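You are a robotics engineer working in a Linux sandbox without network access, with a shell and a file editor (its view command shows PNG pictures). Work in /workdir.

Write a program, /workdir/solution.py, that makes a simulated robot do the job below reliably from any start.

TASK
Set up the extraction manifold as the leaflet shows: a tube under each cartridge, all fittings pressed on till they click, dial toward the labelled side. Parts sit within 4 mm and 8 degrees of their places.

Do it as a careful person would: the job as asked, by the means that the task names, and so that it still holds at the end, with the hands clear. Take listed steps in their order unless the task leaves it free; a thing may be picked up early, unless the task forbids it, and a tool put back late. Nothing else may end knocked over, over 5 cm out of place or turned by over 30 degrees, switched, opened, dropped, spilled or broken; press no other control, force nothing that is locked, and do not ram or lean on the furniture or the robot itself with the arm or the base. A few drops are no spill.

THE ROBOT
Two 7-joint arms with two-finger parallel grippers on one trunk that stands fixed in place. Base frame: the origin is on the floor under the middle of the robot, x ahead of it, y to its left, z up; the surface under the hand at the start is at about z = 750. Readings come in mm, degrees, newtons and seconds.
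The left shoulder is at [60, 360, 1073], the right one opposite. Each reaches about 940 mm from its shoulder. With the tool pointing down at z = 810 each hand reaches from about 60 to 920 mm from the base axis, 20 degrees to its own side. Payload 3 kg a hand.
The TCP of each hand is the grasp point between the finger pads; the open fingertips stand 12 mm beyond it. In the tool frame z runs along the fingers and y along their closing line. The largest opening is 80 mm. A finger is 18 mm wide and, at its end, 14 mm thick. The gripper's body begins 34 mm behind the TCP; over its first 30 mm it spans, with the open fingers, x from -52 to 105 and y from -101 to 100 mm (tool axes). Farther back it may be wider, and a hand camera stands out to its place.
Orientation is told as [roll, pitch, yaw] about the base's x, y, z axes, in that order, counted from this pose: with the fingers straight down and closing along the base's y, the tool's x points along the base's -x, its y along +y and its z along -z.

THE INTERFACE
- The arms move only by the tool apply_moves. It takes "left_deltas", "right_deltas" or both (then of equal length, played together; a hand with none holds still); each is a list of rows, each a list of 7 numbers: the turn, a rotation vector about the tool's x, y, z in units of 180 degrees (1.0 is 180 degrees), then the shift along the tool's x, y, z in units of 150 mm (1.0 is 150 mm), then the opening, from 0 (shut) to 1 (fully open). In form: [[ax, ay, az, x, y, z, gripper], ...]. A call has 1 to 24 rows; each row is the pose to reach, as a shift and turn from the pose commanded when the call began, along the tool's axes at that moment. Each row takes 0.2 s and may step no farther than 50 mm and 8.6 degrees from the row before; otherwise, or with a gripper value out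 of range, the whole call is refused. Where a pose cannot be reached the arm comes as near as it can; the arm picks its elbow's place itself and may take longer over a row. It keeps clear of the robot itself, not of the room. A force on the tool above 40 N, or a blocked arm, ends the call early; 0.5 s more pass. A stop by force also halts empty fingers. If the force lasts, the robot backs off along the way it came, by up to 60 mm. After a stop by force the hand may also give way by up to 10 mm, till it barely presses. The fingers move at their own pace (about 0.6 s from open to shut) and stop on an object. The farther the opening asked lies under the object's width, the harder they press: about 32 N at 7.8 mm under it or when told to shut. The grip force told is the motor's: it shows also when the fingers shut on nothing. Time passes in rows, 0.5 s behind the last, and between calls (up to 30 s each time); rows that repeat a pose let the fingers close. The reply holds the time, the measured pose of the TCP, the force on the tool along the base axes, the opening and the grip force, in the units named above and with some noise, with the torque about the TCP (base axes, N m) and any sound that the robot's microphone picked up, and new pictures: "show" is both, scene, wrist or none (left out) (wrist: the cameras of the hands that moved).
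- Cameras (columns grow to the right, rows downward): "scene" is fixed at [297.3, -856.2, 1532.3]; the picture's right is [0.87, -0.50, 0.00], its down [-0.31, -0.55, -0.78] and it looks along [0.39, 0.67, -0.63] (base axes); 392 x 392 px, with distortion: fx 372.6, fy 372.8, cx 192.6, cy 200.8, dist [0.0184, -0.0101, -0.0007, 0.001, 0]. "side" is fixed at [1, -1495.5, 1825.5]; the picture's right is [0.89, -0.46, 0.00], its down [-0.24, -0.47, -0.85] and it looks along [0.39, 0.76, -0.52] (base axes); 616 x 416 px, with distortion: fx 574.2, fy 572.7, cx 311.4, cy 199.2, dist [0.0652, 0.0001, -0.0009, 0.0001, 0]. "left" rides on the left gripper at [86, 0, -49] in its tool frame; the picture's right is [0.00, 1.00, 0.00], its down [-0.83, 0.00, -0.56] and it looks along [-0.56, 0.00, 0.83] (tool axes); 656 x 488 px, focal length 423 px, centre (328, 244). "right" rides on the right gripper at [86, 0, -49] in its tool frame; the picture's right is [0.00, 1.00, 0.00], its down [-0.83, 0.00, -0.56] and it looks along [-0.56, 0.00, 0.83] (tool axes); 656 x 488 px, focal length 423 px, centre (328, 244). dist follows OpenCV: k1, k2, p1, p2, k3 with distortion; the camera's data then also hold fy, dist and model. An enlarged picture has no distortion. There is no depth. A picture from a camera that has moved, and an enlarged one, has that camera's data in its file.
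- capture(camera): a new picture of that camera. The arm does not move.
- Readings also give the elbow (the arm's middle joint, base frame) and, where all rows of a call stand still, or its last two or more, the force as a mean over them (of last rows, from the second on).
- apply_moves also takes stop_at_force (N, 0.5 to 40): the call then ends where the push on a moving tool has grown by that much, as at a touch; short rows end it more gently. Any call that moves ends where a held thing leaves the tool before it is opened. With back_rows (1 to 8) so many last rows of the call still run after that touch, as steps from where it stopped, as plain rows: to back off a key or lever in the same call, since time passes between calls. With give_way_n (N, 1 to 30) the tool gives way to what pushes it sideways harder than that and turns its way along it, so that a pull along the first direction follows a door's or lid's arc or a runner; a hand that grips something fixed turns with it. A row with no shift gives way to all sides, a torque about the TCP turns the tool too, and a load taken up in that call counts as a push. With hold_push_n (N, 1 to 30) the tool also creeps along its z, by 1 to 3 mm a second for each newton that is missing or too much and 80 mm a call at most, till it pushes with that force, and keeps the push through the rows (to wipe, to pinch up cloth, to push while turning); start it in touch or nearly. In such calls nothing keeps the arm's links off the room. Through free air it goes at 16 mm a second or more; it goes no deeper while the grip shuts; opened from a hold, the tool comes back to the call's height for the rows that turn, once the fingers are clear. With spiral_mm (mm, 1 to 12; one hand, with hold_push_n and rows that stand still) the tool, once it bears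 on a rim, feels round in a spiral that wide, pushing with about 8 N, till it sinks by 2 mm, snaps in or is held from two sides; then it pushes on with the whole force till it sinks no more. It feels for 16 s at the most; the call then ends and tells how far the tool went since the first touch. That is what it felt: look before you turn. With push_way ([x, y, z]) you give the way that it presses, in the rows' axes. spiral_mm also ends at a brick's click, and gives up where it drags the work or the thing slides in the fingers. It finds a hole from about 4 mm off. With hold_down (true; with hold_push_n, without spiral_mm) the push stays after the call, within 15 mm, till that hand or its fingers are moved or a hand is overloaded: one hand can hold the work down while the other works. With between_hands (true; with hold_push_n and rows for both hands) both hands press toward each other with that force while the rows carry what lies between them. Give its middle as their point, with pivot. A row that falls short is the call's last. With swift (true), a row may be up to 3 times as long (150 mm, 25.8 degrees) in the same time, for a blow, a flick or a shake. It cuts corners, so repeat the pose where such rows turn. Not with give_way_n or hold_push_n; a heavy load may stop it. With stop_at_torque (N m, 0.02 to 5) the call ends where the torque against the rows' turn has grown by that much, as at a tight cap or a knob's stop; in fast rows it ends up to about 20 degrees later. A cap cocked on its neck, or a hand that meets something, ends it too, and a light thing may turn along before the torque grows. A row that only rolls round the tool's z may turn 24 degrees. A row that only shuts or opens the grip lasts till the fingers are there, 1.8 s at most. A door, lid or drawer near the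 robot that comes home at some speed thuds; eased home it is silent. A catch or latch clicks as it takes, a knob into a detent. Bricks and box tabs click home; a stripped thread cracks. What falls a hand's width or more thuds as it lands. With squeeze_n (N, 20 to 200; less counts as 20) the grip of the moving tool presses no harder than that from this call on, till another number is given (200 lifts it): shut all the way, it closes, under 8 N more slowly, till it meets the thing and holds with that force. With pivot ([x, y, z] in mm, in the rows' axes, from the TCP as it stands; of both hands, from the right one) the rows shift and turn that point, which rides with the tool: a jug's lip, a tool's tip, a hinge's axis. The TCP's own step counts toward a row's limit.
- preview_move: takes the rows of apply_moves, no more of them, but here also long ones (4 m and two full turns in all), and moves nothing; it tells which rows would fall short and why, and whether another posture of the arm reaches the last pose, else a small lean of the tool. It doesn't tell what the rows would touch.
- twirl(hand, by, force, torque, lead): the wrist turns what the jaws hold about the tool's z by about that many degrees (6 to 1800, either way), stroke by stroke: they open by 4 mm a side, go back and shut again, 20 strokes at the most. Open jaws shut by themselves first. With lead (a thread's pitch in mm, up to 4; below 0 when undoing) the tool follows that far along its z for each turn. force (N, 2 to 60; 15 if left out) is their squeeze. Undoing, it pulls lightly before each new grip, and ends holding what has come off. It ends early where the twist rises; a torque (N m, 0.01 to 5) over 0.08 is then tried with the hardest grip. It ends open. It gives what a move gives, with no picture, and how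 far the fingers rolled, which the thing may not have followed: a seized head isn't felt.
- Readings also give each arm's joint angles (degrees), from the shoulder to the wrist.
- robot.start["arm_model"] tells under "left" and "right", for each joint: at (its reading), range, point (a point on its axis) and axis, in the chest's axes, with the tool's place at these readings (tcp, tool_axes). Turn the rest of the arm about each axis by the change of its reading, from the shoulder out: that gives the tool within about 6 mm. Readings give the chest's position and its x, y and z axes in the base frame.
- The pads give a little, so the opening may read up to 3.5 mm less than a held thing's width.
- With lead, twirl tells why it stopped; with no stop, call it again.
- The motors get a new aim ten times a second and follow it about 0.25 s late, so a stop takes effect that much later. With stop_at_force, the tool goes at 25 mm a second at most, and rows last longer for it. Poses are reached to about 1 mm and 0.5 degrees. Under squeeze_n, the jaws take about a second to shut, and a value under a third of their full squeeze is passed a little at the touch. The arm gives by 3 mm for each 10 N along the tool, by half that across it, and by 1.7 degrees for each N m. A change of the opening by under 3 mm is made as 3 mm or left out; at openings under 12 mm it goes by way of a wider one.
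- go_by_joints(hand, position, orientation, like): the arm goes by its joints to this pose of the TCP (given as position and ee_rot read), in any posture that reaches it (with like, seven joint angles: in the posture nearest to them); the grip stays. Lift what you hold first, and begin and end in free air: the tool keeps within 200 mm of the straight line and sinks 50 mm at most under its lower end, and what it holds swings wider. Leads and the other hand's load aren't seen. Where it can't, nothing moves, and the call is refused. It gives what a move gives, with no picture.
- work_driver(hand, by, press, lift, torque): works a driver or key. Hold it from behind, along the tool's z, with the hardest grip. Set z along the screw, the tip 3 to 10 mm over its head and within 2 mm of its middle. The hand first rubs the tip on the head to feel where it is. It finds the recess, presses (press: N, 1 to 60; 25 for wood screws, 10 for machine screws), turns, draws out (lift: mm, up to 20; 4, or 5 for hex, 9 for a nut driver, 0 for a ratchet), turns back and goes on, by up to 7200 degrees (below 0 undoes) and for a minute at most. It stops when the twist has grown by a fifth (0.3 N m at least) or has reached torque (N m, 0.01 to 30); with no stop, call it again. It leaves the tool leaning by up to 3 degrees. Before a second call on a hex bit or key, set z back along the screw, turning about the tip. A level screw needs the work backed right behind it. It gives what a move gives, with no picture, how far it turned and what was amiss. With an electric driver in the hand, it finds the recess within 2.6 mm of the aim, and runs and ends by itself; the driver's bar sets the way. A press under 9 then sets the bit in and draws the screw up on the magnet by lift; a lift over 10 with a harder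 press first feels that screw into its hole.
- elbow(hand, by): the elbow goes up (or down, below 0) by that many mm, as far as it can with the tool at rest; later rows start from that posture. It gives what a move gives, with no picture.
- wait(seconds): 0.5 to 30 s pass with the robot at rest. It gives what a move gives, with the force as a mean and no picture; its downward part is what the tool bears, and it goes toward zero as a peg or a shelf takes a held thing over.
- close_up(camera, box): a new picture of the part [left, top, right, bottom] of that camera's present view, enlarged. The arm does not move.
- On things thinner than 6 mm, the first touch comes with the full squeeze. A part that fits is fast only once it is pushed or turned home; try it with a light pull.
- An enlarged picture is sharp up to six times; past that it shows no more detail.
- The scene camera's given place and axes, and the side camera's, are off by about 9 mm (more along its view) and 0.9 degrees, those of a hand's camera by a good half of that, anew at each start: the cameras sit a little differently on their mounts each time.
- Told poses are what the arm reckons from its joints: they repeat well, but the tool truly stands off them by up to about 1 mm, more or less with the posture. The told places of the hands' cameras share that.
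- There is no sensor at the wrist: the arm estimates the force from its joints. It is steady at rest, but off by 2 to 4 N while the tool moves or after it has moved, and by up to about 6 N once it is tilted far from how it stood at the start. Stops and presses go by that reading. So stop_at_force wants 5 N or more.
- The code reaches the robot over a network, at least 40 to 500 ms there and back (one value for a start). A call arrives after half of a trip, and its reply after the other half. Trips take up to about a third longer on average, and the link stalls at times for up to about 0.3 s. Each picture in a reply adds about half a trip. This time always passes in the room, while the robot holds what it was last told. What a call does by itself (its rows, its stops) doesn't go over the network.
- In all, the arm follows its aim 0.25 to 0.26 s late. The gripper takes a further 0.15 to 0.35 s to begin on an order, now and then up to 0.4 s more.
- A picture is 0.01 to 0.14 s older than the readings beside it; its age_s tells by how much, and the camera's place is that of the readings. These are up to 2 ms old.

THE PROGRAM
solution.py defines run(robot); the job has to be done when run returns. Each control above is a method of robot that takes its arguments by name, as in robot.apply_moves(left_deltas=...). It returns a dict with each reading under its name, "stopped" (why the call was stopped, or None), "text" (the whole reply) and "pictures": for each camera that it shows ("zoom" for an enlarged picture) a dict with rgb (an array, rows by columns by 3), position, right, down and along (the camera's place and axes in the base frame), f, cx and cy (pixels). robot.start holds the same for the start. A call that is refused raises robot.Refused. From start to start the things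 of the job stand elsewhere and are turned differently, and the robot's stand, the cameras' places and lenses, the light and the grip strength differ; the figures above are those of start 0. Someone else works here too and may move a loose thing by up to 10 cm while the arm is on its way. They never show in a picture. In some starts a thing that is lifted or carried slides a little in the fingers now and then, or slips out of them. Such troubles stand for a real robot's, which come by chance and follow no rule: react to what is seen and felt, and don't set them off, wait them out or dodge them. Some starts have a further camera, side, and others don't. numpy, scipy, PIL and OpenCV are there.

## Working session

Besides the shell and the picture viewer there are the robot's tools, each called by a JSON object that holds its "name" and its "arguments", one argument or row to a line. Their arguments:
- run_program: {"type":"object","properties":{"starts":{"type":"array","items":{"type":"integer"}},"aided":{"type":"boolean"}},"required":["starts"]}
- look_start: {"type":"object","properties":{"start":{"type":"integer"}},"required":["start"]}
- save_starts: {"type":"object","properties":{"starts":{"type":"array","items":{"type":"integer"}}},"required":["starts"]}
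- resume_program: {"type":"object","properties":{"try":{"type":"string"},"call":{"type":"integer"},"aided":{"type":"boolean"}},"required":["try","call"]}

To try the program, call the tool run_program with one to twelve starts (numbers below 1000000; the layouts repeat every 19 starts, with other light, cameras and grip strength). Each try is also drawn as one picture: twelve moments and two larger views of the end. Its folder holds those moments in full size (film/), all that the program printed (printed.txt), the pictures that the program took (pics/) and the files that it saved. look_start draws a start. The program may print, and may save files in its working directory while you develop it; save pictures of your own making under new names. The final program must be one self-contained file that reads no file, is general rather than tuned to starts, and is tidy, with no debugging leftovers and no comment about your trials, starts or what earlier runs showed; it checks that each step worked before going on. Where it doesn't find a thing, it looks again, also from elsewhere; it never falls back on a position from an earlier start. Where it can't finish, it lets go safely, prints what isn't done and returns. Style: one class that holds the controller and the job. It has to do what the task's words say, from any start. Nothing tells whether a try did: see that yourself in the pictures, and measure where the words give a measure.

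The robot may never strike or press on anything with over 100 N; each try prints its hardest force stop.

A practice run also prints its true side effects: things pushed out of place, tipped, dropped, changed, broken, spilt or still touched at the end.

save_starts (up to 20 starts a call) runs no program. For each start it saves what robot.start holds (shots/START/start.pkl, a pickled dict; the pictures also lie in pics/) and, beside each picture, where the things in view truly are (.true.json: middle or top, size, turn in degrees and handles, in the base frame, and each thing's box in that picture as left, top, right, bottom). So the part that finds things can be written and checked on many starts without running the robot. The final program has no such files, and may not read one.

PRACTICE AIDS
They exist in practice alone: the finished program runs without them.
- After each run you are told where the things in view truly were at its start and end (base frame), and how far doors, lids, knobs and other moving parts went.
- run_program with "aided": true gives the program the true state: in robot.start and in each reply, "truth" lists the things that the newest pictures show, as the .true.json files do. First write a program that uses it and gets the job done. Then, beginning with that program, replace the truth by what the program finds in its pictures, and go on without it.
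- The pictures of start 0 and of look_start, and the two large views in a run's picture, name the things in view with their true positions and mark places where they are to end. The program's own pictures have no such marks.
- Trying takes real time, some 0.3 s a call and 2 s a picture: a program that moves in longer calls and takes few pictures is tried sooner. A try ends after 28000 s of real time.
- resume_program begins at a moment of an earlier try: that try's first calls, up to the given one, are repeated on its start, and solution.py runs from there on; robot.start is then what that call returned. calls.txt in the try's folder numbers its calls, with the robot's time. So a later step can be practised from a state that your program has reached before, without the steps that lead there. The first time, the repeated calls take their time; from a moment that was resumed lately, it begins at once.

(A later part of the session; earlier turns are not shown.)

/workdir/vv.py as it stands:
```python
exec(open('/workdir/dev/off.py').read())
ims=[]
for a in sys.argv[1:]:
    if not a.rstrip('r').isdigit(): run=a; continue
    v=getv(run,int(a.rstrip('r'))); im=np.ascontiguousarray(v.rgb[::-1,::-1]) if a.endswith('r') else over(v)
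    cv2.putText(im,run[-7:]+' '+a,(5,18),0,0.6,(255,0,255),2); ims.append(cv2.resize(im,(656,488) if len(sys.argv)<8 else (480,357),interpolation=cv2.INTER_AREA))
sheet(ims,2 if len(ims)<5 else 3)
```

```bash
cd /workdir && cat src/e_find.py; cat t21.py; cat m11.py; cat lg.sh; ls runs | tail -30
```

```text
    def refit(self, name, views, slack, least=CLEAR, reaches=(4, 2, 1.2, 1.2)):
        """Fits a known thing anew, in doubt also from a little aside; tells whether it was seen."""
        kind, known, others = kind_of(name), self.pose(name), self.shapes([name])
        pose, score = best_fit(kind, spun(kind, known), views, others, slack, reaches)
        if score < SURE:
            aside = [frame(*way * 0.8 * reaches[0]) @ known for way in np.vstack([np.eye(2), -np.eye(2)])]
            other, better = best_fit(kind, aside, views, others, slack, reaches)
            pose, score = (other, better) if better > score + 0.05 else (pose, score)
        if score >= least:
            self.note(name, raised(pose, known[2, 3] - pose[2, 3]) if upright(known) else pose, self.things[name][0])
        return score >= least

    def add(self, kind, pose, holder=None):
        names = (f'{kind} {number}' for number in itertools.count(1))
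        name = next(name for name in names if name not in self.things) if kind in NEEDED else kind
        self.note(name, pose, holder)
        return name

    def forget(self, name):
        for other in self.held_by(name):
            self.forget(other)
        self.placed = {step: other for step, other in self.placed.items() if other != name}
        del self.things[name]

    def missing(self, kind):
        return sum(kind_of(name) == kind for name in self.things) < NEEDED.get(kind, 1)

    def within_work(self, pose):
        """Whether a place is on the part of the bench that the job takes up."""
        if 'rack' not in self.things:
            return 250 < pose[0, 3] < 1000 and abs(pose[1, 3]) < 800
        x, y, _ = carry(inv(self.pose('rack')), pose[:3, 3])
        return -220 < x < 215 and -850 < y < 420

    def accounted_for(self, view, pixel, colour):
        """Whether a known thing, or the hand, shows that colour there."""
        solids = stack(view.hand + self.shapes())
        rays = at_height(view, pixel + 3 * np.array([[0, 0], [1, 0], [-1, 0], [0, 1], [0, -1]]), BENCH)
        met, _ = cast(solids, view.pose[:3, 3], rays)
        return (solids.colour[met[met >= 0]] == colour).any()

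    def sightings(self, kind, views, stances, slack, shelf=None):
        """Yields fits of a shape to the patches of its colour, the likeliest first; with a shelf, to those on it."""
        marks, colour, guesses = (stances @ SHAPES[kind][0][2])[:, :3, 3], SHAPES[kind][0][0], []
        for view in views:
            for pixel, area in spots(view, NAMES[colour]):
                poses = stances.copy()
                poses[:, :3, 3] += at_height(view, pixel, marks[:, 2:]) - marks
                mark = poses[0] @ SHAPES[kind][0][2]
                if self.within_work(mark) and (not shelf or (np.abs(inv(shelf[2]) @ mark[:, 3])[:2] < shelf[3][:2] + 12).all()):
                    share = area / mark_areas(kind, poses, view)
                    alike = likeness(kind, poses, view) * (share > 0.25) * (share < 1.5)
                    guesses.append((alike.max(), view, pixel, poses[np.argsort(-alike)[:18 if kind == 'carrier' else 4]]))
        for alike, view, pixel, poses in sorted(guesses, key=lambda guess: -guess[0]):
            if alike > 0.25 and not self.accounted_for(view, pixel, colour):
                pose, score = best_fit(kind, poses, [view], self.shapes(), slack, (7, 5, 3, 2))
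                if score > 0.8 * SEEN:
                    yield *best_fit(kind, twins(kind, pose, 180), views, self.shapes(), slack, (5, 3, 1.5)), None

    def in_rack(self, kind, views):
        """Yields fits to what stands in the rack's free holes."""
        for seat in self.free_holes(kind, 360) if 'rack' in self.things else ():
            poses = np.array([self.pose('rack') @ seat @ frame(yaw=spin) for spin in range(0, 360, 360 if kind in ROUND else 45)])
            if max(likeness(kind, poses, view).max() for view in views) > 0.15:
                yield *best_fit(kind, poses, views, self.shapes(), SEATED, (3, 2)), 'rack'

    def lying(self, kind, views):
        """Yields fits to what lies on the bench, has fallen on the rack or the lid, or is propped on something."""
        shelves = [solid for name, part in (('rack', slice(3)), ('lid', slice(1, 2))) if name in self.things
                   for solid in moved(self.pose(name), SHAPES[name][part])]
        props = [frame(pitch=-22), frame(z=0.37 * GRIP[kind][3], pitch=22)]
        searches = [(None, [frame()], LOOSE, 3 + 3 * NEEDED[kind]), *((shelf, [frame()], ASKEW, 4) for shelf in shelves),
                    (None, props, ASKEW, 6)]
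        for shelf, slopes, slack, most in searches:
            level = shelf[2][2, 3] + shelf[3][2] if shelf else BENCH
            stances = np.array([frame(z=level, yaw=yaw) @ slope @ stance
                                for yaw in range(0, 360, 15) for slope in slopes for stance in LYING[kind]])
            yield from itertools.islice(self.sightings(kind, views, stances, slack, shelf), most)

    def trust(self, pose):
        """A fit counts less where close looks have shown nothing."""
        return 0.8 ** sum(gap(pose, other)[0] < 40 for other in self.doubted)

    def find(self, kind, fits):
        """Adds things of a kind until none is missing: clear fits at once, fair ones if none is better."""
        def take(pose, score, holder, least):
            vacant = room_around(pose @ SHAPES[kind][0][2], np.zeros((1, 4)), self.obstacles(), 2) > 0
            if score >= least and self.missing(kind) and vacant:
                self.add(kind, pose, holder)

        fair = []
        for pose, score, holder in fits if self.missing(kind) else ():
            fair.append((pose, score * self.trust(pose), holder))
            take(*fair[-1], SURE)
            if not self.missing(kind):
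                break
        for each in sorted(fair, key=lambda each: -each[1]):
            take(*each, SEEN)

    def find_standing(self, kind, views, stances):
        found = self.sightings('filled rack' if kind == 'rack' else kind, views, np.array(stances), UPRIGHT)
        self.find(kind, itertools.islice(found, 6))

    def find_stack(self, views):
        """Finds the tank anew, where it was or where a label shows; the topmost big thing in it tells which is right."""
        top = [name for name in ('tank', 'carrier', 'lid') if name in self.things and self.base(name) == 'tank'][-1]
        best, places = (self.pose(top), SEEN), [self.pose('tank')]
        known, self.things = self.things, {name: self.things[name] for name in self.things if self.base(name) != 'tank'}
        places += [each[0] for each in itertools.islice(self.sightings('tank', views, np.array(STANDING['tank']), UPRIGHT), 3)]
        self.things = known
        for place in places:
            self.note('tank', place)
            found = fit(top, self.pose(top), views, self.shapes([top]), UPRIGHT, (7, 4, 2, 1.2, 1.2))
            best = max(best, found, key=lambda each: each[1])
        self.shift(top, best[0])

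    def find_at_seat(self, views):
        """Looks whether the next step's thing is at its seat already: home, or else to be taken again."""
        number, (kind, host, seat, depth) = self.next_step()
        goal = self.pose(host) @ seat
        leans = [frame(z=depth - 1, pitch=pitch, roll=roll) for pitch, roll in itertools.product((0, -15, 15), repeat=2)]
        pose, score = best_fit(kind, goal @ np.array([frame(), *leans]), views, self.shapes(), ASKEW, (7, 5, 3, 1.5))
        if score >= CLEAR and upright(pose):
            if gap(pose, goal)[0] < 5 and (kind not in FITTINGS or self.clicked == number):
                self.placed[number] = self.add(kind, goal, host)
            elif score * self.trust(pose) >= CLEAR and max(likeness(kind, pose[None], view)[0] for view in views) > 0.25:
                self.add(kind, pose)

    def find_all(self, views):
        """Looks for each thing where it was last, and for what is missing everywhere."""
        if 'rack' in self.things:
            self.refit('rack', views, UPRIGHT, SEEN, (18, 10, 5, 2, 1.2))
        if 'tank' in self.things:
            self.find_stack(views)
        for name in self.held_by(None) + self.held_by('rack'):
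            if name not in ('rack', 'tank') and not self.refit(name, views, SEATED if upright(self.pose(name)) else LOOSE):
                self.forget(name)
        if 'tank' in self.things and self.missing(self.next_step()[1][0]):
            self.find_at_seat(views)
        for kind, stances in STANDING.items():
            self.find_standing(kind, views, stances)
        for kind in NEEDED:
            self.find(kind, itertools.chain(self.in_rack(kind, views), self.lying(kind, views)))

exec(open('/workdir/dev/off.py').read())
def tl(T):
    y,p,r=Rotation.from_matrix((T@DOWN)[:3,:3]).as_euler('ZYX',degrees=True); return '%.0f/%.0f'%(y,p)+('r%.0f'%r if abs(r)>8 else '')
def dry(job,verbose):
    out=[]; rng=np.random.default_rng(0)
    while len(job.placed)<len(STEPS) and len(out)<70:
        step=len(job.placed)
        kind,host,seat,depth=STEPS[step]
        host=job.placed.get(host,host)
        try: m=job.plan((kind,host,seat,depth))
        except RuntimeError as e:
            if job.held_by(job.working): out.append('FAIL held '+str(e)); break
            left=[n for n in job.things if kind_of(n)==kind and n not in job.placed.values()]
            out.append('FAIL '+str(e)+' '+show(inv(job.pose('rack'))@job.pose(left[0]))[:42])
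            job.things[left[0]]=(host,seat); job.placed[step]=left[0]; continue
        a=job.pose(m.name)@m.grip.take; b=job.pose(m.host)@m.seat@m.grip.held; job.working=m.hand; tag=''
        if m.way.any():
            n=m.act.args[0]; job.things[m.name]=(m.hand,inv(m.grip.held)); job.spent.append(b)
            y,p,r=Rotation.from_matrix((b@DOWN)[:3,:3]).as_euler('ZYX',degrees=True)
            job.state=dict(job.state); job.state[m.hand+'_position']=raised(b,100)[:3,3]; job.state[m.hand+'_ee_rot']=[r,p,y]; job.state[m.hand+'_opening']=m.grip.width-1
            p=job.pose(n); o=min(strokes(kind_of(n),p),key=lambda e:norm(e[0][:3,3]-(job.pose('rack')@m.seat)[:3,3])+norm(e[1]-m.way))[2]
            job.note(n,frame(*(o-carry(p,(0,0,GRIP[kind_of(n)][3]/2)))[:2])@p); tag=' PUSH %s %.0f,%.0f'%(n[:2],*m.way[:2])
        elif m.name=='tank': tag=' DRAW %.0f'%gap(job.pose('tank'),job.pose('rack')@m.seat)[0]; job.note('tank',job.pose('rack')@m.seat); job.drawn=True
        elif not m.depth: job.note(m.name,job.pose('rack')@m.seat)
        else: job.things[m.name]=(m.host,m.seat)
        fin=m.host!='rack'
        if fin: job.placed[step]=m.name
        out.append('%s%s %s %s>%s%s %.1f%s'%(m.name[:2],m.name[-1] if m.name[-1].isdigit() else '',m.hand[0].upper(),tl(a),tl(b),'' if fin else ' @%.0f,%.0f'%tuple(m.seat[:2,3]),m.cost,tag))
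    return len(out),' | '.join(out if verbose else [o for o in out if any(k in o for k in('FAIL','PUSH','DRAW','ga1')) or float(o.split()[-1])>4])
if __name__=='__main__':
  for s in map(int,sys.argv[1:]):
    job=ManifoldJob(SimpleNamespace(start=pickle.load(open(f'dev/sv{s}.pkl','rb'))[1])); job.things=pickle.load(open(f'dev/th{s}.pkl','rb'))
    t0=time.time(); r=dry(job,len(sys.argv)<3)
    print(s,'rack %.0f,%.0f'%tuple(job.pose('rack')[:2,3]),'t %.0f'%(time.time()-t0),*r,flush=True)
exec(open('/workdir/dev/off.py').read())
job=mk(4)
# all reached / refused postures in the logs: the wrist's distance from the other shoulder
R=[]
for d in sorted(glob.glob('runs/019_*')+glob.glob('runs/02[0-5]_*')):
    if not os.path.exists(d+'/log.txt'): continue
    L=open(d+'/log.txt').read().split('\n'); hand='r'
    for i,l in enumerate(L):
        m=re.match(r'   #\d+ t\d+ (.)',l)
        if m: hand=m[1]
        m=re.search(r'joints \[([^\]]*)\] asked',l); ok=1
        if m: h=re.match(r'   #\d+ t\d+ (.)',L[i+1])[1]
        else: m=re.search(r'refused go_by_joints.*\[([^\]]*)\]',l); ok=0; h=hand
        if not m: continue
        j=np.array([m[1].split()],float); arm=job.arms['left' if h=='l' else 'right']; pl,ax,t=chain(arm,j)
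        sh=carry(arm.chest,arm.point[0]*[1,-1,1])
        R.append((norm(pl[0,4:,:2]-sh[:2],axis=1).min(),ok,d[5:],h,np.round(pl[0,6]),np.round(t[0,:3,3]),j[0].round()))
R.sort(key=lambda r:r[0])
for r in R[:22]: print('%.0f'%r[0],*r[1:])
print('other refusals')
for r in R[22:]:
    if not r[1]: print('%.0f'%r[0],*r[1:])
print(len(R))
#!/bin/bash
# lg.sh run from to : log lines between two call numbers
awk -v a=$2 -v b=$3 '{ if (match($0,/#[0-9]+/)) n=substr($0,RSTART+1,RLENGTH-1)+0; else if ($1=="MOVE") n=$3+0; if (n>=a && n<=b) print }' /workdir/runs/$1/log.txt | sed -e "s/; the commanded pose now lies on the row's line, as far along as the tool got//; s/{'swift': True}/sw/; s/'stop_at_force': /F/; s/ (right hand)//; s/ (left hand)//; s/, 'push_way': \[[^]]*\]//; s/  */ /g; s/ apply//; s/'stops so far': '[^']*',\? \?//; s/ {}//" | grep -v '^TEXT' | cut -c1-${W:-170}
022_start119
022_start120
022_start121
022_start122
022_start123
023_start118
024_start124
024_start125
024_start126
024_start127
024_start128
024_start129
024_start130
024_start131
024_start132
024_start133
024_start134
024_start135
025_start136
025_start137
025_start138
025_start139
025_start140
025_start141
025_start142
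025_start143
025_start144
025_start145
025_start146
025_start147
```

```bash
cd /workdir && sed -n 224,243p <(cat src/f_plan.py src/g_work.py); for d in runs/025_*; do echo == $d; grep -E "^(TROUBLE|DONE|FAILED)" $d/log.txt | cut -c1-140; done
```

```text
    def check_at_rest(self, hand, name):
        """Looks closely where a thing stands or lies."""
        kind, pose = kind_of(name), self.pose(name)
        if upright(pose):
            seen = self.refit(name, [self.close_look(hand, name)], SEATED if kind in NEEDED else UPRIGHT)
        else:
            poses = twins(kind, pose)
            view = self.close_look(hand, name, [carry(each, [(0, 0, 0), (0, 0, GRIP[kind][3])]) for each in poses])
            found, score = best_fit(kind, poses, [view], self.shapes([name]), LOOSE * [1, 1, 0.2, 0.5, 0.5, 1], (6, 4, 2, 1.2, 1.2))
            self.note(name, found)
            seen = score >= CLEAR
        if not seen:
            self.doubted.append(pose)
            self.forget(name)
            raise RuntimeError(f'the {kind} is not where it should be')

    def check_in_jaws(self, hand, name, view):
        """Looks how a thing sits in the jaws; it may have slid or turned between the pads."""
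        kind, tool, others = kind_of(name), self.pose(hand), self.shapes([name])
== runs/025_start136
TROUBLE step 8 call 264 the rack is not where it was
TROUBLE step 8 call 267 the rack is not where it was
TROUBLE step 8 call 302 the rack is not where it was
TROUBLE step 8 call 305 the rack is not where it was
TROUBLE step 18 call 657 the gauge is not where it should be
DONE t1485
== runs/025_start137
TROUBLE step 8 call 183 the left arm does not get there
TROUBLE step 8 call 204 the left arm does not get there
TROUBLE step 9 call 273 the left arm was stopped on its way: it found no way there; nothing moved
TROUBLE step 9 call 294 the left arm was stopped on its way: it found no way there; nothing moved
TROUBLE step 9 call 326 the left arm does not get there
TROUBLE step 9 call 347 the left arm does not get there
TROUBLE step 9 call 384 the left arm was stopped on its way: it found no way there; nothing moved
FAILED gave up step 9 t636
== runs/025_start138
TROUBLE step 11 call 332 the stopcock is not where it should be
DONE t998
== runs/025_start139
DONE t870
== runs/025_start140
TROUBLE step 0 call 24 the right arm was stopped on its way: stopped in row 22 (right hand): the held thing left the tool; the comman
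TROUBLE step 11 call 312 no stopcock is to be seen
TROUBLE step 11 call 328 no stopcock is to be seen
TROUBLE step 11 call 344 no stopcock is to be seen
TROUBLE step 11 call 363 no stopcock is to be seen
TROUBLE step 11 call 381 no stopcock is to be seen
FAILED gave up step 11 t647
== runs/025_start141
TROUBLE step 11 call 416 the stopcock does not go in
TROUBLE step 12 call 461 the right arm was stopped on its way: stopped (right hand): the held thing left the tool; the commanded pose i
TROUBLE step 12 call 478 no plug is to be seen
TROUBLE step 12 call 494 no plug is to be seen
TROUBLE step 12 call 512 no plug is to be seen
TROUBLE step 12 call 530 no plug is to be seen
FAILED gave up step 12 t876
== runs/025_start142
TROUBLE step 15 call 500 the cartridge is not where it should be
DONE t1265
== runs/025_start143
TROUBLE step 11 call 425 the hand met something on its way to the stopcock
TROUBLE step 11 call 476 the stopcock is not where it should be
TROUBLE step 12 call 537 the plug was missed
DONE t1541
== runs/025_start144
TROUBLE step 7 call 196 the stopcock does not go in
TROUBLE step 18 call 547 the lid is not where it was
DONE t987
== runs/025_start145
DONE t991
== runs/025_start146
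TROUBLE step 7 call 148 the stopcock is not where it should be
TROUBLE step 8 call 216 the right arm was stopped on its way: stopped in row 11 (right hand): the held thing left the tool; the comman
DONE t1173
== runs/025_start147
DONE t1399
```

```bash
cd /workdir && for d in runs/025_*; do grep -B6 "test push" $d/log.txt | grep "fit v" | awk '{printf "%s ", $0}' | sed -E 's/ +fit v[0-9]+ cartridge//g; s/r\[[^]]*\]//g; s/ +/ /g'; echo; done; W=150 ./lg.sh 025_start136 255 312
```

```text
 0.87 d[-0. 0.3 -0.5] 0.87 d[-0. 0.4 -0.4] 0.79 d[-0. 0.5 -0.6] 0.80 d[-0. 0.8 -0.4] 0.82 d[-0.1 1.3 -0.1] 

 0.86 d[ 0.1 0.9 -0.3] 0.85 d[ 0.1 0.8 -0.1] 0.79 d[0.1 1.6 0.1] 0.85 d[0. 0.5 0.5] 0.77 d[0. 0.1 0.7] 
 0.84 d[ 0. 0.2 -0.7] 0.83 d[ 0. 0. -0.7] 0.83 d[-0. -0.1 -0.8] 0.86 d[-0. -0.3 -0.8] 0.87 d[-0. -0.6 -1.1] 


 0.86 d[ 0. 0.7 -0.4] 0.85 d[ 0. 0.6 -0.5] 0.85 d[ 0. 0.6 -0.4] 0.80 d[ 0. 0.6 -0.4] 0.83 d[-0. -0.1 -0.7] 
 0.85 d[ 0.1 -0.3 -0.5] 0.87 d[ 0. -0.3 -0.5] 0.89 d[ 0. -0.3 -0.5] 0.86 d[-0. 0.2 -0.1] 0.84 d[-0. 0. -0.6] 
 0.85 d[-0. -1.3 0.2] 0.85 d[-0. -1.2 0.1] 0.85 d[-0. -0.9 -0. ] 0.84 d[-0. -1.3 -0. ] 0.81 d[ 0. 0.1 -0.2] 
 0.84 d[0. 0.1 0.3] 0.87 d[0. 0.1 0.3] 0.82 d[0. 0.5 0.2] 0.84 d[0. 0.2 0.2] 0.85 d[-0. -0.4 0.3] 
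 0.84 d[-0. 0.3 -0. ] 0.84 d[-0. 0.3 -0. ] 0.84 d[-0. 0.3 -0.1] 0.88 d[-0. 0.5 0.4] 0.85 d[-0. 0.2 -0.3] 
 0.84 d[-0. -0.4 -0.3] 0.85 d[-0. -0.3 -0.4] 0.81 d[-0. -0.3 -0.7] 0.78 d[ 0. 0. -0.4] 0.84 d[-0. -0.2 -0.8] 
 #256 t508 l n3 p[450.7 -2.2 780.5] F[ 3.3 -3.8 0.9] o21.6 g0 
 #257 t510 l n5 {F10} p[456.6 14.6 765.7] F[ 2.2 -3.5 1.3] o21.6 g0 
 #258 t511 l n1 p[456.5 14.4 765.9] F[ 2.1 -3.6 1.8] o10.5 g33 
 #259 t514 l n9 sw p[ 455.1 14.7 1075.8] F[ 3.1 -3.4 -0.9] o10.5 g34 
 joints [131.6 35.4 -99.6 135.2 14. 24.4 39.6] asked [131.6 34.9 -99.5 135.2 12.8 24.4 40.7]
 #260 t518 l go_by n0 p[ 551.4 72.5 1076.5] F[ 1. -3.2 -0.3] o10.5 g33 
 #261 t520 l n6 sw p[551.4 71.8 842.7] F[ 1.7 -1.6 0.2] o10.5 g33 
 fit v262 stopcock 0.82 d[-0.1 0.2 -1.1] r[ 0.1 1.1 -6.2]
MOVE call 262 t520 step 8: stopcock 1 left 13/-39>4/-40 to rack [ 0. 42. 5.] cost 1.2 
 #263 t523 l n6 sw p[550.7 73.9 844.7] F[ 0.3 -0.9 -0.9] o10.5 g34 
 fit v264 stopcock 0.83 d[-0.1 -0.3 0.2] r[-0.4 -0.1 -0.2]
 fit v264 rack 0.03 d[0.3 0. 0.1] r[ 0. -0. -0.]
TROUBLE step 8 call 264 the rack is not where it was
 #265 t524 l n1 p[550.6 73.8 844.6] F[ 0.3 -0.7 -0.4] o10.5 g33 
 #266 t527 l n10 sw p[554.7 65.9 844.2] F[ 2.9 -3. -1.2] o10.5 g34 
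 fit v267 stopcock 0.75 d[-0.3 0.1 -0. ] r[ 0.2 0.5 -0.6]
 fit v267 rack 0.01 d[-0. -0. 0.] r[ 0. -0. 0.]
TROUBLE step 8 call 267 the rack is not where it was
 #268 t529 l n1 p[554.7 65.9 844.2] F[ 2.8 -2.9 -1.2] o10.5 g33 
 #269 t531 l n7 sw p[ 555.2 66.9 1084.3] F[ 1.4 -2.9 -0.4] o10.5 g32 
 joints [47.3 21.1 -0.6 87.9 0.2 71.1 47. ] asked [47. 21.1 -0.1 88. 0.1 71. 46.9]
 #270 t535 l go_by n0 p[ 517.1 -127.9 1084.2] F[-0.4 -0.4 -1.1] o10.5 g34 
 #271 t537 l n6 sw p[ 516.4 -127.5 873.7] F[ 1.4 -1.7 1.4] o10.5 g33 
 #272 t542 l n21 {F6} p[ 518.1 -128.4 783.3] F[-1. -1.5 1.4] o10.5 g33 stopped in row 17: FORCE 
 #273 t543 l n1 p[ 518.1 -128.3 783.3] F[-1.1 -1.5 1.4] o32.4 g0 
 #274 t545 l n4 p[ 517.2 -128.1 828.4] F[ 0.7 -1.2 -1. ] o32.4 g0 
 #275 t551 l n24 sw p[ 248.3 659.6 1098.1] F[1.3 0.3 1.1] o32.4 g0 
 #276 t552 l n2 sw p[ 248.4 659.5 1098.1] F[1.1 0.4 1. ] o32.4 g0 
 #277 t554 l n9 sw p[ 458.6 183.2 1130. ] F[-0.5 -1.6 0.7] o79.7 g0 
 #280 t557 l n5 sw p[ 540. 361. 1091.3] F[-1. -1.7 -1.3] o79.7 g0 
 #283 t560 l n5 sw p[ 596.6 114.2 1069.2] F[ 0.2 -2.6 0.6] o79.7 g0 
 #286 t563 l n10 sw p[ 549.7 63.6 1069.3] F[ 1.2 -0.6 0.4] o79.7 g0 
 #289 t582 r n1 sw p[ 532.8 -472.4 1078.1] F[-0.1 1.8 -1.9] o79.7 g0 
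 joints [-54.3 -32.7 -4.2 145.9 -2.5 66.9 -56.9] asked [-54.8 -32.7 -4. 146. -2.3 66.7 -57.2]
 #290 t585 r go_by n0 p[ 251.3 -679.3 1100.4] F[ 0. 0.3 -0.9] o79.7 g0 
 #291 t586 r n1 sw p[ 249.1 -681. 1099. ] F[ 0.3 0.6 -0.5] o79.7 g0 
 found {'tube': 5, 'cartridge': 5, 'stopcock': 5, 'plug': 1, 'gauge': 1, 'rack': 1, 'tank': 1, 'lid': 1, 'carrier': 1}
MOVE call 291 t586 step 8: stopcock 3 left 88/51>28/-39 to rack [ 0. 42. 5.] cost 1.9 
 #292 t588 l n1 sw p[ 549.5 63.5 1078.2] F[-0.2 -0.5 -1.1] o21.6 g0 
 joints [-13.7 4.6 -4.2 117. 47.3 84.2 53.3] asked [-19.9 4.8 2.2 117. 47.1 83.9 53.5]
 #293 t591 l go_by n0 p[ 580.3 375.3 1078.6] F[-0.3 -3.1 -0.1] o21.6 g0 
 #294 t593 l n7 sw p[581.8 374.6 802.5] F[-0.1 -0.3 0.5] o21.6 g0 
 fit v295 stopcock 0.78 d[ 0.3 3.1 -0. ] r[ 0.2 1.4 -0.3]
 #296 t595 l n3 p[580.6 351.1 781.6] F[ 0.5 0.3 -0.6] o21.6 g0 
 #297 t597 l n5 {F10} p[579.8 331.5 764.8] F[0.6 0. 0.5] o21.6 g0 
 #298 t598 l n1 p[579.9 331.6 764.9] F[ 0.6 -0.1 0.3] o10.8 g33 
 #299 t601 l n9 sw p[ 577.8 332.3 1074.7] F[-0.3 -0.5 0.6] o10.8 g33 
 joints [127.8 34.6 -96.1 129.1 -0.1 35.9 64.4] asked [128. 33.6 -96.2 129.2 -1.6 35.6 65.2]
 #300 t606 l go_by n0 p[ 553. 69.2 1075.2] F[ 2.2 -0.7 -2.1] o10.8 g32 
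 #301 t608 l n6 sw p[552.6 68.6 842.5] F[ 1.5 -2. 1.1] o10.8 g33 
 fit v302 stopcock 0.73 d[-0.3 0.5 -0.5] r[ 0.6 1. -4.9]
 fit v302 rack 0.01 d[0. 0. 0.] r[ 0. -0. -0.]
TROUBLE step 8 call 302 the rack is not where it was
 #303 t610 l n1 p[552.5 68.5 842.6] F[ 1.2 -1.9 0.9] o10.8 g33 
 #304 t612 l n7 sw p[554.9 108.9 843.2] F[ 1.8 -4.3 0.1] o10.8 g33 
 fit v305 stopcock 0.75 d[ 0.3 0.1 -0. ] r[ 0. -0.4 -0.1]
 fit v305 rack 0.01 d[0. 0. 0.] r[ 0. -0. -0.]
TROUBLE step 8 call 305 the rack is not where it was
 #306 t614 l n1 p[554.9 108.8 843.1] F[ 1.9 -4.3 -0.2] o10.8 g33 
 #307 t616 l n7 sw p[ 555.3 109. 1083.5] F[ 2.2 -1.7 -1.9] o10.8 g33 
 joints [51.5 34.9 -0.5 66.3 0.5 78.8 50.9] asked [51.4 34.9 -0.3 66.5 0.2 78.6 51.2]
 #308 t621 l go_by n0 p[ 516.4 -208.6 1083.4] F[-0.6 -0.7 -1.8] o10.8 g33 
 #309 t623 l n6 sw p[ 516.9 -208.2 874.3] F[-0.4 -1.7 0.7] o10.8 g33 
 #310 t628 l n21 {F6} p[ 516.6 -207.8 782. ] F[ 0.1 -1.2 0.9] o10.8 g32 stopped in row 17: FORCE 
 #311 t629 l n1 p[ 516.7 -207.8 782.1] F[ 0. -1.5 0.8] o33.8 g0 
 #312 t631 l n4 p[ 516.5 -207.7 827.5] F[-0.8 -2.2 -2. ] o33.8 g0 
```

```bash
cd /workdir && python vv.py 025_start136 262 264 267 302 305 657 && ls runs/025_start136 | head -20; W=150 ./lg.sh 025_start136 648 660
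```

```text
calls.txt
film
film.png
log.txt
pics
printed.txt
solution.py
state0016.pkl
state0041.pkl
state0055.pkl
state0077.pkl
state0094.pkl
state0112.pkl
state0127.pkl
state0146.pkl
state0164.pkl
state0181.pkl
state0198.pkl
state0217.pkl
state0235.pkl
 #648 t1294 r go_by n0 p[ 687.8 -79.8 1103.1] F[-1.7 1.4 -4. ] o40.8 g33 {'T': [-0.19, -0.02, 0.04]}
 joints [ 40. 39.6 0.9 53.7 -29.9 97.2 -149.8] asked [ 42.4 39.6 -3.4 53.8 -27.5 96.5 -150.7]
 #649 t1298 r go_by n0 p[ 664. 16.7 1132.4] F[ 0.3 1.1 -1.8] o40.5 g32 
 #650 t1300 r n7 sw p[690.8 32. 882.6] F[-0.6 0.5 -2.7] o40.5 g33 
 fit v651 gauge 0.30 d[-1.1 0.2 0.4] r[-0.3 1.3 1.1]
 fit v651 gauge 0.51 d[-43.4 5.2 24.7] r[-11.6 64.1 -31.5]
 fit v651 gauge 0.52 d[-0.9 -0.4 0.9] r[-0.3 1.5 0.4]
MOVE call 651 t1300 step 18: gauge 1 right -169/6r31>-47/-6r-4 to rack [-76. -11.8 9. ] cost 1.1 
 #652 t1307 r n24 sw p[477.8 61.5 806.7] F[ 0.1 0.4 -2.4] o40.8 g33 
 #653 t1309 r n4 sw p[472.6 61.5 785.8] F[-4.4 1.3 12.5] o40.8 g33 {'T': [-0.69, 0.09, 0.13]}
 #654 t1310 r n5 {F8} p[473.2 60.7 783.2] F[-0.5 2.2 -1.7] o40.8 g33 stopped in row 3: FORCE 
 #655 t1312 r n1 p[473. 60.1 784.1] F[ 0. 2.9 -1.2] o63.7 g0 
 #656 t1313 r n4 p[472.6 60.3 828.7] F[-1.8 1.1 -1.5] o63.7 g0 
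 fit v657 gauge 0.07 d[-0.2 0.6 -0. ] r[-0. 0. 1.]
TROUBLE step 18 call 657 the gauge is not where it should be
 #658 t1316 r n9 sw p[ 472.4 61. 1134.3] F[ 0.3 0.7 -2.3] o63.7 g0 
 joints [-55. -33.9 -3.8 141.9 -1.9 71.8 -57.6] asked [-54.7 -33.7 -3.8 141.8 -2.2 71.9 -57.2]
 #659 t1321 r go_by n0 p[ 249.5 -680. 1133.7] F[ 1.2 3. -1. ] o63.7 g0 
 #660 t1322 r n1 sw p[ 250.4 -679.9 1100.2] F[-1.1 2.8 -2.2] o63.7 g0 
```

View /workdir/v.png

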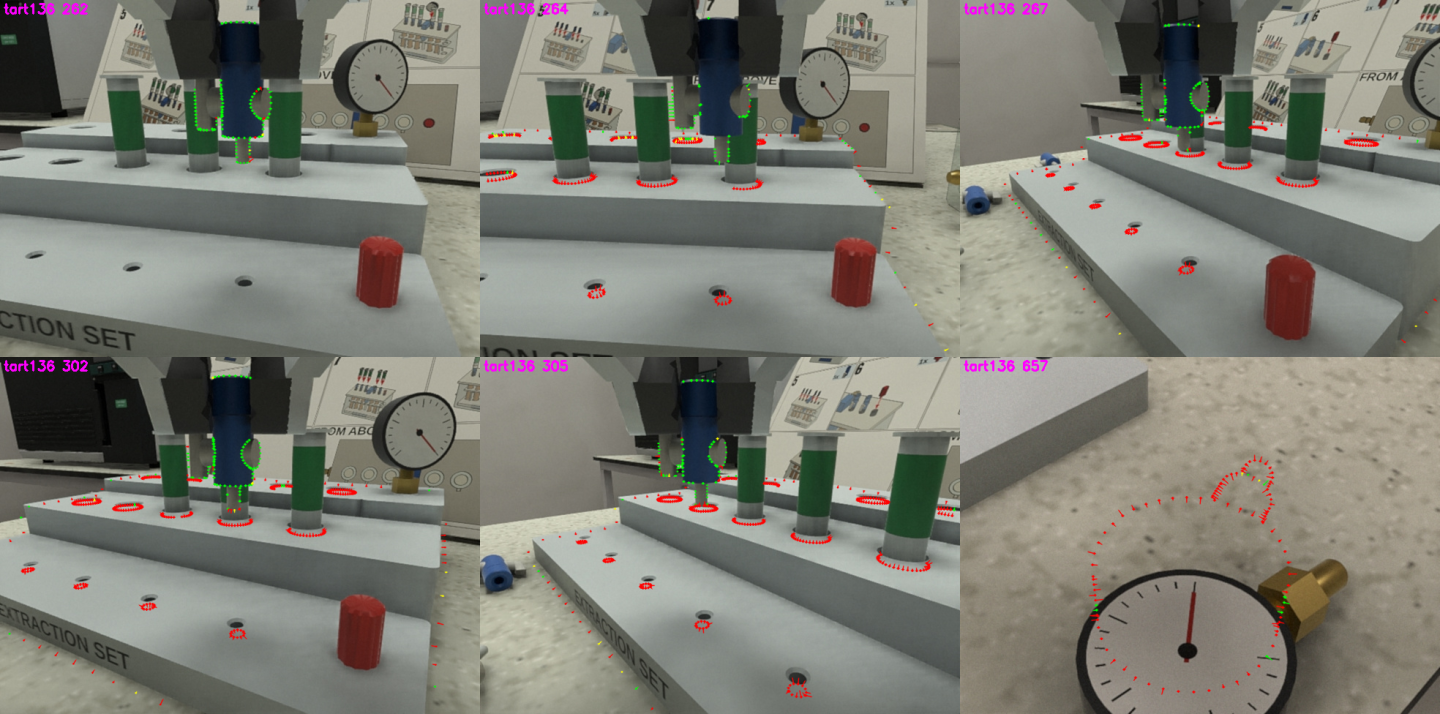

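```bash
cd /workdir && cat dev/off.py; ls runs/025_start136 | grep -E "survey|state" | tr '\n' ' '; grep -n "rack" runs/025_start136/log.txt | head -30; cat runs/025_start136/printed.txt | head -20
```

```text
import pickle,time,sys,glob,json,os,re
from PIL import Image
import numpy as np
np.set_printoptions(suppress=True,precision=2,linewidth=200)
exec(''.join(open(f).read() for f in sorted(glob.glob('/workdir/src/*.py'))))
def show(p):
    if p is None: return 'None'
    z=p[:3,2]; return '%6.1f %6.1f %6.1f lean %5.1f to %6.1f  x-axis %6.1f/%5.1f'%(*p[:3,3],np.degrees(np.arccos(np.clip(z[2],-1,1))),heading(z),heading(p[:3,0]),np.degrees(np.arcsin(np.clip(p[2,0],-1,1))))
def load(s,recal=False):
    views,st,last,m=pickle.load(open(f'/workdir/dev/sv{s}.pkl','rb'))
    job=ManifoldJob(SimpleNamespace(start=st)); job.state=last
    for h in HANDS:
        job.white[h]=np.median(views[h][0].rgb.reshape(-1,3),0)+1
        for v in views[h]: v.image=balanced(v.rgb,job.white[h])
        if recal: m[h]=camera_mount(views[h])
        job.mount[h]=m[h]
    if recal:
        pickle.dump(({h:[SimpleNamespace(**{k:x for k,x in vars(v).items() if k not in('image','tints','classes')}) for v in views[h]] for h in HANDS},st,last,m),open(f'/workdir/dev/sv{s}.pkl','wb'))
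    return job,[v for p in zip(views['left'],views['right']) for v in p]
def draw(job,v,names=None,sc=1):
    im=cv2.resize(v.rgb,None,fx=sc,fy=sc,interpolation=cv2.INTER_CUBIC)
    for n in names or job.things:
        P,N,ch=outline(kind_of(n),job.pose(n),v,v.hand+job.shapes([n]))
        for u,c in zip(project(v,P),ch): cv2.circle(im,tuple(np.round(((u+.5)*sc-.5)*8).astype(int).tolist()),6,(255,0,255) if c.any() else (255,255,0),-1,cv2.LINE_AA,3)
    return im[::-1,::-1]
def sheet(ims,cols,out='/workdir/v.png'):
    ims=list(ims)
    while len(ims)%cols: ims.append(ims[0]*0)
    Image.fromarray(np.vstack([np.hstack(ims[i:i+cols]) for i in range(0,len(ims),cols)])).save(out)
def truth(s):
    return [t for t in json.load(open(f'/workdir/shots/{s%19}/pics/000_scene.true.json'))['things']]
def detail(kind,pose,v,others,reach=1,size=(490,365),pad=12):
    P,N,ch=outline(kind,pose,v,v.hand+others)
    if not len(P): return np.zeros((size[1],size[0],3),np.uint8)
    sh,cl,px=edge_shifts(v,P,N,ch,reach)
    U=project(v,P); U2=project(v,P+sh[:,None]*N)
    lo,hi=U.min(0)-pad,U.max(0)+pad; sc=min(size[0]/(hi-lo)[0],size[1]/(hi-lo)[1]); o=(lo+hi)/2-np.array(size)/2/sc
    im=cv2.warpAffine(v.rgb,np.array([[sc,0,-o[0]*sc],[0,sc,-o[1]*sc]]),size,flags=cv2.INTER_CUBIC)
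    for u,u2,c,k in zip(U,U2,cl,ch):
        col=(0,255,0) if c>0.3 else (255,255,0) if c>0.1 else (255,0,0)
        a,b=[tuple(np.round((w-o)*sc*8).astype(int).tolist()) for w in (u,u2)]
        cv2.line(im,a,b,col,1,cv2.LINE_AA,3); cv2.circle(im,a,12 if k.any() else 6,col,-1,cv2.LINE_AA,3)
    return np.ascontiguousarray(im[::-1,::-1])
KN={'glass manifold tank':('tank',(0,11.5,61)),'white tube carrier':('carrier',(0,0,51)),'white manifold lid':('lid',(0,0,21)),'amber test tube':('tube',(0,0,50)),'blue stopcock':('stopcock',(-4,0,18.5)),'green sorbent cartridge':('cartridge',(0,0,38.2))}
def getv(run,n):
    d=glob.glob(f'/workdir/runs/{run}')[0]
    v=SimpleNamespace(**pickle.load(open(f'{d}/v{n:03d}.pkl','rb'))); v.rgb=np.array(Image.open(f'{d}/v{n:03d}.jpg')); v.image=balanced(v.rgb,v.white); return v
def over(v,fits=None,key='pose'):
    im=v.rgb.copy()
    for f in fits or v.fits:
        P,N,ch=outline(f['kind'],f[key],v,v.hand+f['others'])
        if not len(P): continue
        sh,cl,px=edge_shifts(v,P,N,ch,1.5)
        for u,u2,c,k in zip(project(v,P),project(v,P+sh[:,None]*N),cl,ch):
            col=(0,255,0) if c>0.3 else (255,255,0) if c>0.1 else (255,0,0)
            a,b=[tuple(np.round(w*8).astype(int).tolist()) for w in (u,u2)]
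            cv2.line(im,a,b,col,1,cv2.LINE_AA,3); cv2.circle(im,a,10 if k.any() else 5,col,-1,cv2.LINE_AA,3)
    return np.ascontiguousarray(im[::-1,::-1])
def tl(T):
    y,p,r=Rotation.from_matrix((T@DOWN)[:3,:3]).as_euler('ZYX',degrees=True); return '%.0f/%.0f'%(y,p)+('r%.0f'%r if abs(r)>8 else '')
def mk(s):
    job=ManifoldJob(SimpleNamespace(start=pickle.load(open(f'/workdir/dev/sv{s}.pkl','rb'))[1])); job.things=pickle.load(open(f'/workdir/dev/th{s}.pkl','rb')); return job
def built(s,upto):
    job=mk(s)
    for step in range(upto):
        kind,host,seat,depth=STEPS[step]; host=job.placed.get(host,host)
        n=[n for n in job.things if kind_of(n)==kind and n not in job.placed.values()][0]
        job.things[n]=(host,seat); job.placed[step]=n
    return job
def why(job,name,tool,opening):
    o=[]
    for h in HANDS:
        j,r=postures(job.arms[h],tool[None]); o.append('%s%d'%(h[0],r[0]))
    for gi,g in enumerate(hand_balls(opening)):
        for n in job.things:
            if n==name: continue
            r=room_around(tool,g,stack(moved(job.pose(n),SHAPES[kind_of(n)])),9)
            rb=room_around(tool,g,stack(moved(frame(5000),SHAPES['plug'])),9)
            if r<4 and r<rb: o.append('g%d:%s %.1f'%(gi,n,r))
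        if rb<4: o.append('g%d:bench %.1f'%(gi,rb))
    return tl(tool)+' '+' '.join(o)
def resurvey(f):
    views,st,state=pickle.load(open(f,'rb'))
    job=ManifoldJob.__new__(ManifoldJob); vars(job).update(dict(doubted=[],clicked=None),**st,state=state)
    for h in HANDS:
        for v in views[h]: v.image=balanced(v.rgb,job.white[h])
    return job,[v for p in zip(views['left'],views['right']) for v in p]
def count(job,k): return sum(kind_of(n)==k for n in job.things)
state0016.pkl state0041.pkl state0055.pkl state0077.pkl state0094.pkl state0112.pkl state0127.pkl state0146.pkl state0164.pkl state0181.pkl state0198.pkl state0217.pkl state0235.pkl state0250.pkl state0262.pkl state0291.pkl state0329.pkl state0339.pkl state0360.pkl state0375.pkl state0385.pkl state0403.pkl state0418.pkl state0431.pkl state0448.pkl state0463.pkl state0473.pkl state0491.pkl state0504.pkl state0517.pkl state0530.pkl state0543.pkl state0565.pkl state0581.pkl state0605.pkl state0621.pkl state0634.pkl state0636.pkl state0646.pkl state0651.pkl state0673.pkl state0689.pkl state0708.pkl survey0288.pkl survey0326.pkl survey0672.pkl 7:  found {'tube': 5, 'cartridge': 5, 'stopcock': 5, 'plug': 1, 'gauge': 1, 'rack': 1, 'tank': 1, 'lid': 1, 'carrier': 1}
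8:MOVE call 16 t51 step 0: plug 1 left 165/51>45/-39 to rack [0. 0. 5.] cost 2.4 
26:  fit v30 rack 0.14 d[1.7 1.6 0.3] r[ 0. -0. -0.]
29:  fit v32 rack 0.29 d[2.2 2.2 0.4] r[ 0. -0.  0.]
40:MOVE call 41 t110 step 0: stopcock 4 left 6/-20>116/-20 to rack [ -70.3 -155.2    6. ] cost 3.1 
163:MOVE call 146 t295 step 5: tube 5 left -60/-0>-75/-0 to rack [134.3  42.    4. ] cost 0.7 
175:  fit v156 rack 0.49 d[ 0.3  0.2 -0. ] r[-0. -0.  0.]
178:  fit v158 rack 0.49 d[ 0.4  0.3 -0.1] r[-0. -0.  0.]
205:MOVE call 181 t358 step 6: gauge 1 left -91/-0>-60/-0 to rack [134.3   2.   34. ] cost 1.1 
217:  fit v191 rack 0.50 d[ 0.3  0.9 -0. ] r[ 0. -0. -0.]
222:  fit v193 rack 0.58 d[ 0.1  1.  -0.1] r[-0. -0. -0.]
251:MOVE call 217 t438 step 7: stopcock 4 right 112/51>56/-40 to rack [ 0. 42.  5.] cost 1.5 
265:  fit v228 rack 0.38 d[0.1 0.6 0.1] r[ 0. -0. -0.]
268:  fit v230 rack 0.39 d[0.  0.6 0.2] r[ 0. -0. -0.]
293:MOVE call 250 t493 step 8: stopcock 1 left -109/51>13/-39 to rack [ 0. 42.  5.] cost 1.9 
308:MOVE call 262 t520 step 8: stopcock 1 left 13/-39>4/-40 to rack [ 0. 42.  5.] cost 1.2 
311:  fit v264 rack 0.03 d[0.3 0.  0.1] r[ 0. -0. -0.]
312:TROUBLE step 8 call 264 the rack is not where it was
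316:  fit v267 rack 0.01 d[-0. -0.  0.] r[ 0. -0.  0.]
317:TROUBLE step 8 call 267 the rack is not where it was
336:  found {'tube': 5, 'cartridge': 5, 'stopcock': 5, 'plug': 1, 'gauge': 1, 'rack': 1, 'tank': 1, 'lid': 1, 'carrier': 1}
337:MOVE call 291 t586 step 8: stopcock 3 left 88/51>28/-39 to rack [ 0. 42.  5.] cost 1.9 
351:  fit v302 rack 0.01 d[0. 0. 0.] r[ 0. -0. -0.]
352:TROUBLE step 8 call 302 the rack is not where it was
356:  fit v305 rack 0.01 d[0. 0. 0.] r[ 0. -0. -0.]
357:TROUBLE step 8 call 305 the rack is not where it was
376:  found {'tube': 5, 'cartridge': 5, 'stopcock': 5, 'plug': 1, 'gauge': 1, 'rack': 1, 'tank': 1, 'lid': 1, 'carrier': 1}
377:MOVE call 329 t673 step 8: stopcock 3 left -18/-0>-77/-0 to rack [ -84.8 -203.1    6. ] cost 2.3 
388:MOVE call 339 t692 step 8: stopcock 3 right -78/51>26/-40 to rack [ 0. 84.  5.] cost 2.1 
406:  fit v353 rack 0.41 d[0.4 1.5 0.2] r[ 0. -0. -0.]
TROUBLE step 8 call 264 the rack is not where it was
TROUBLE step 8 call 267 the rack is not where it was
TROUBLE step 8 call 302 the rack is not where it was
TROUBLE step 8 call 305 the rack is not where it was
TROUBLE step 18 call 657 the gauge is not where it should be
DONE t1485
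```

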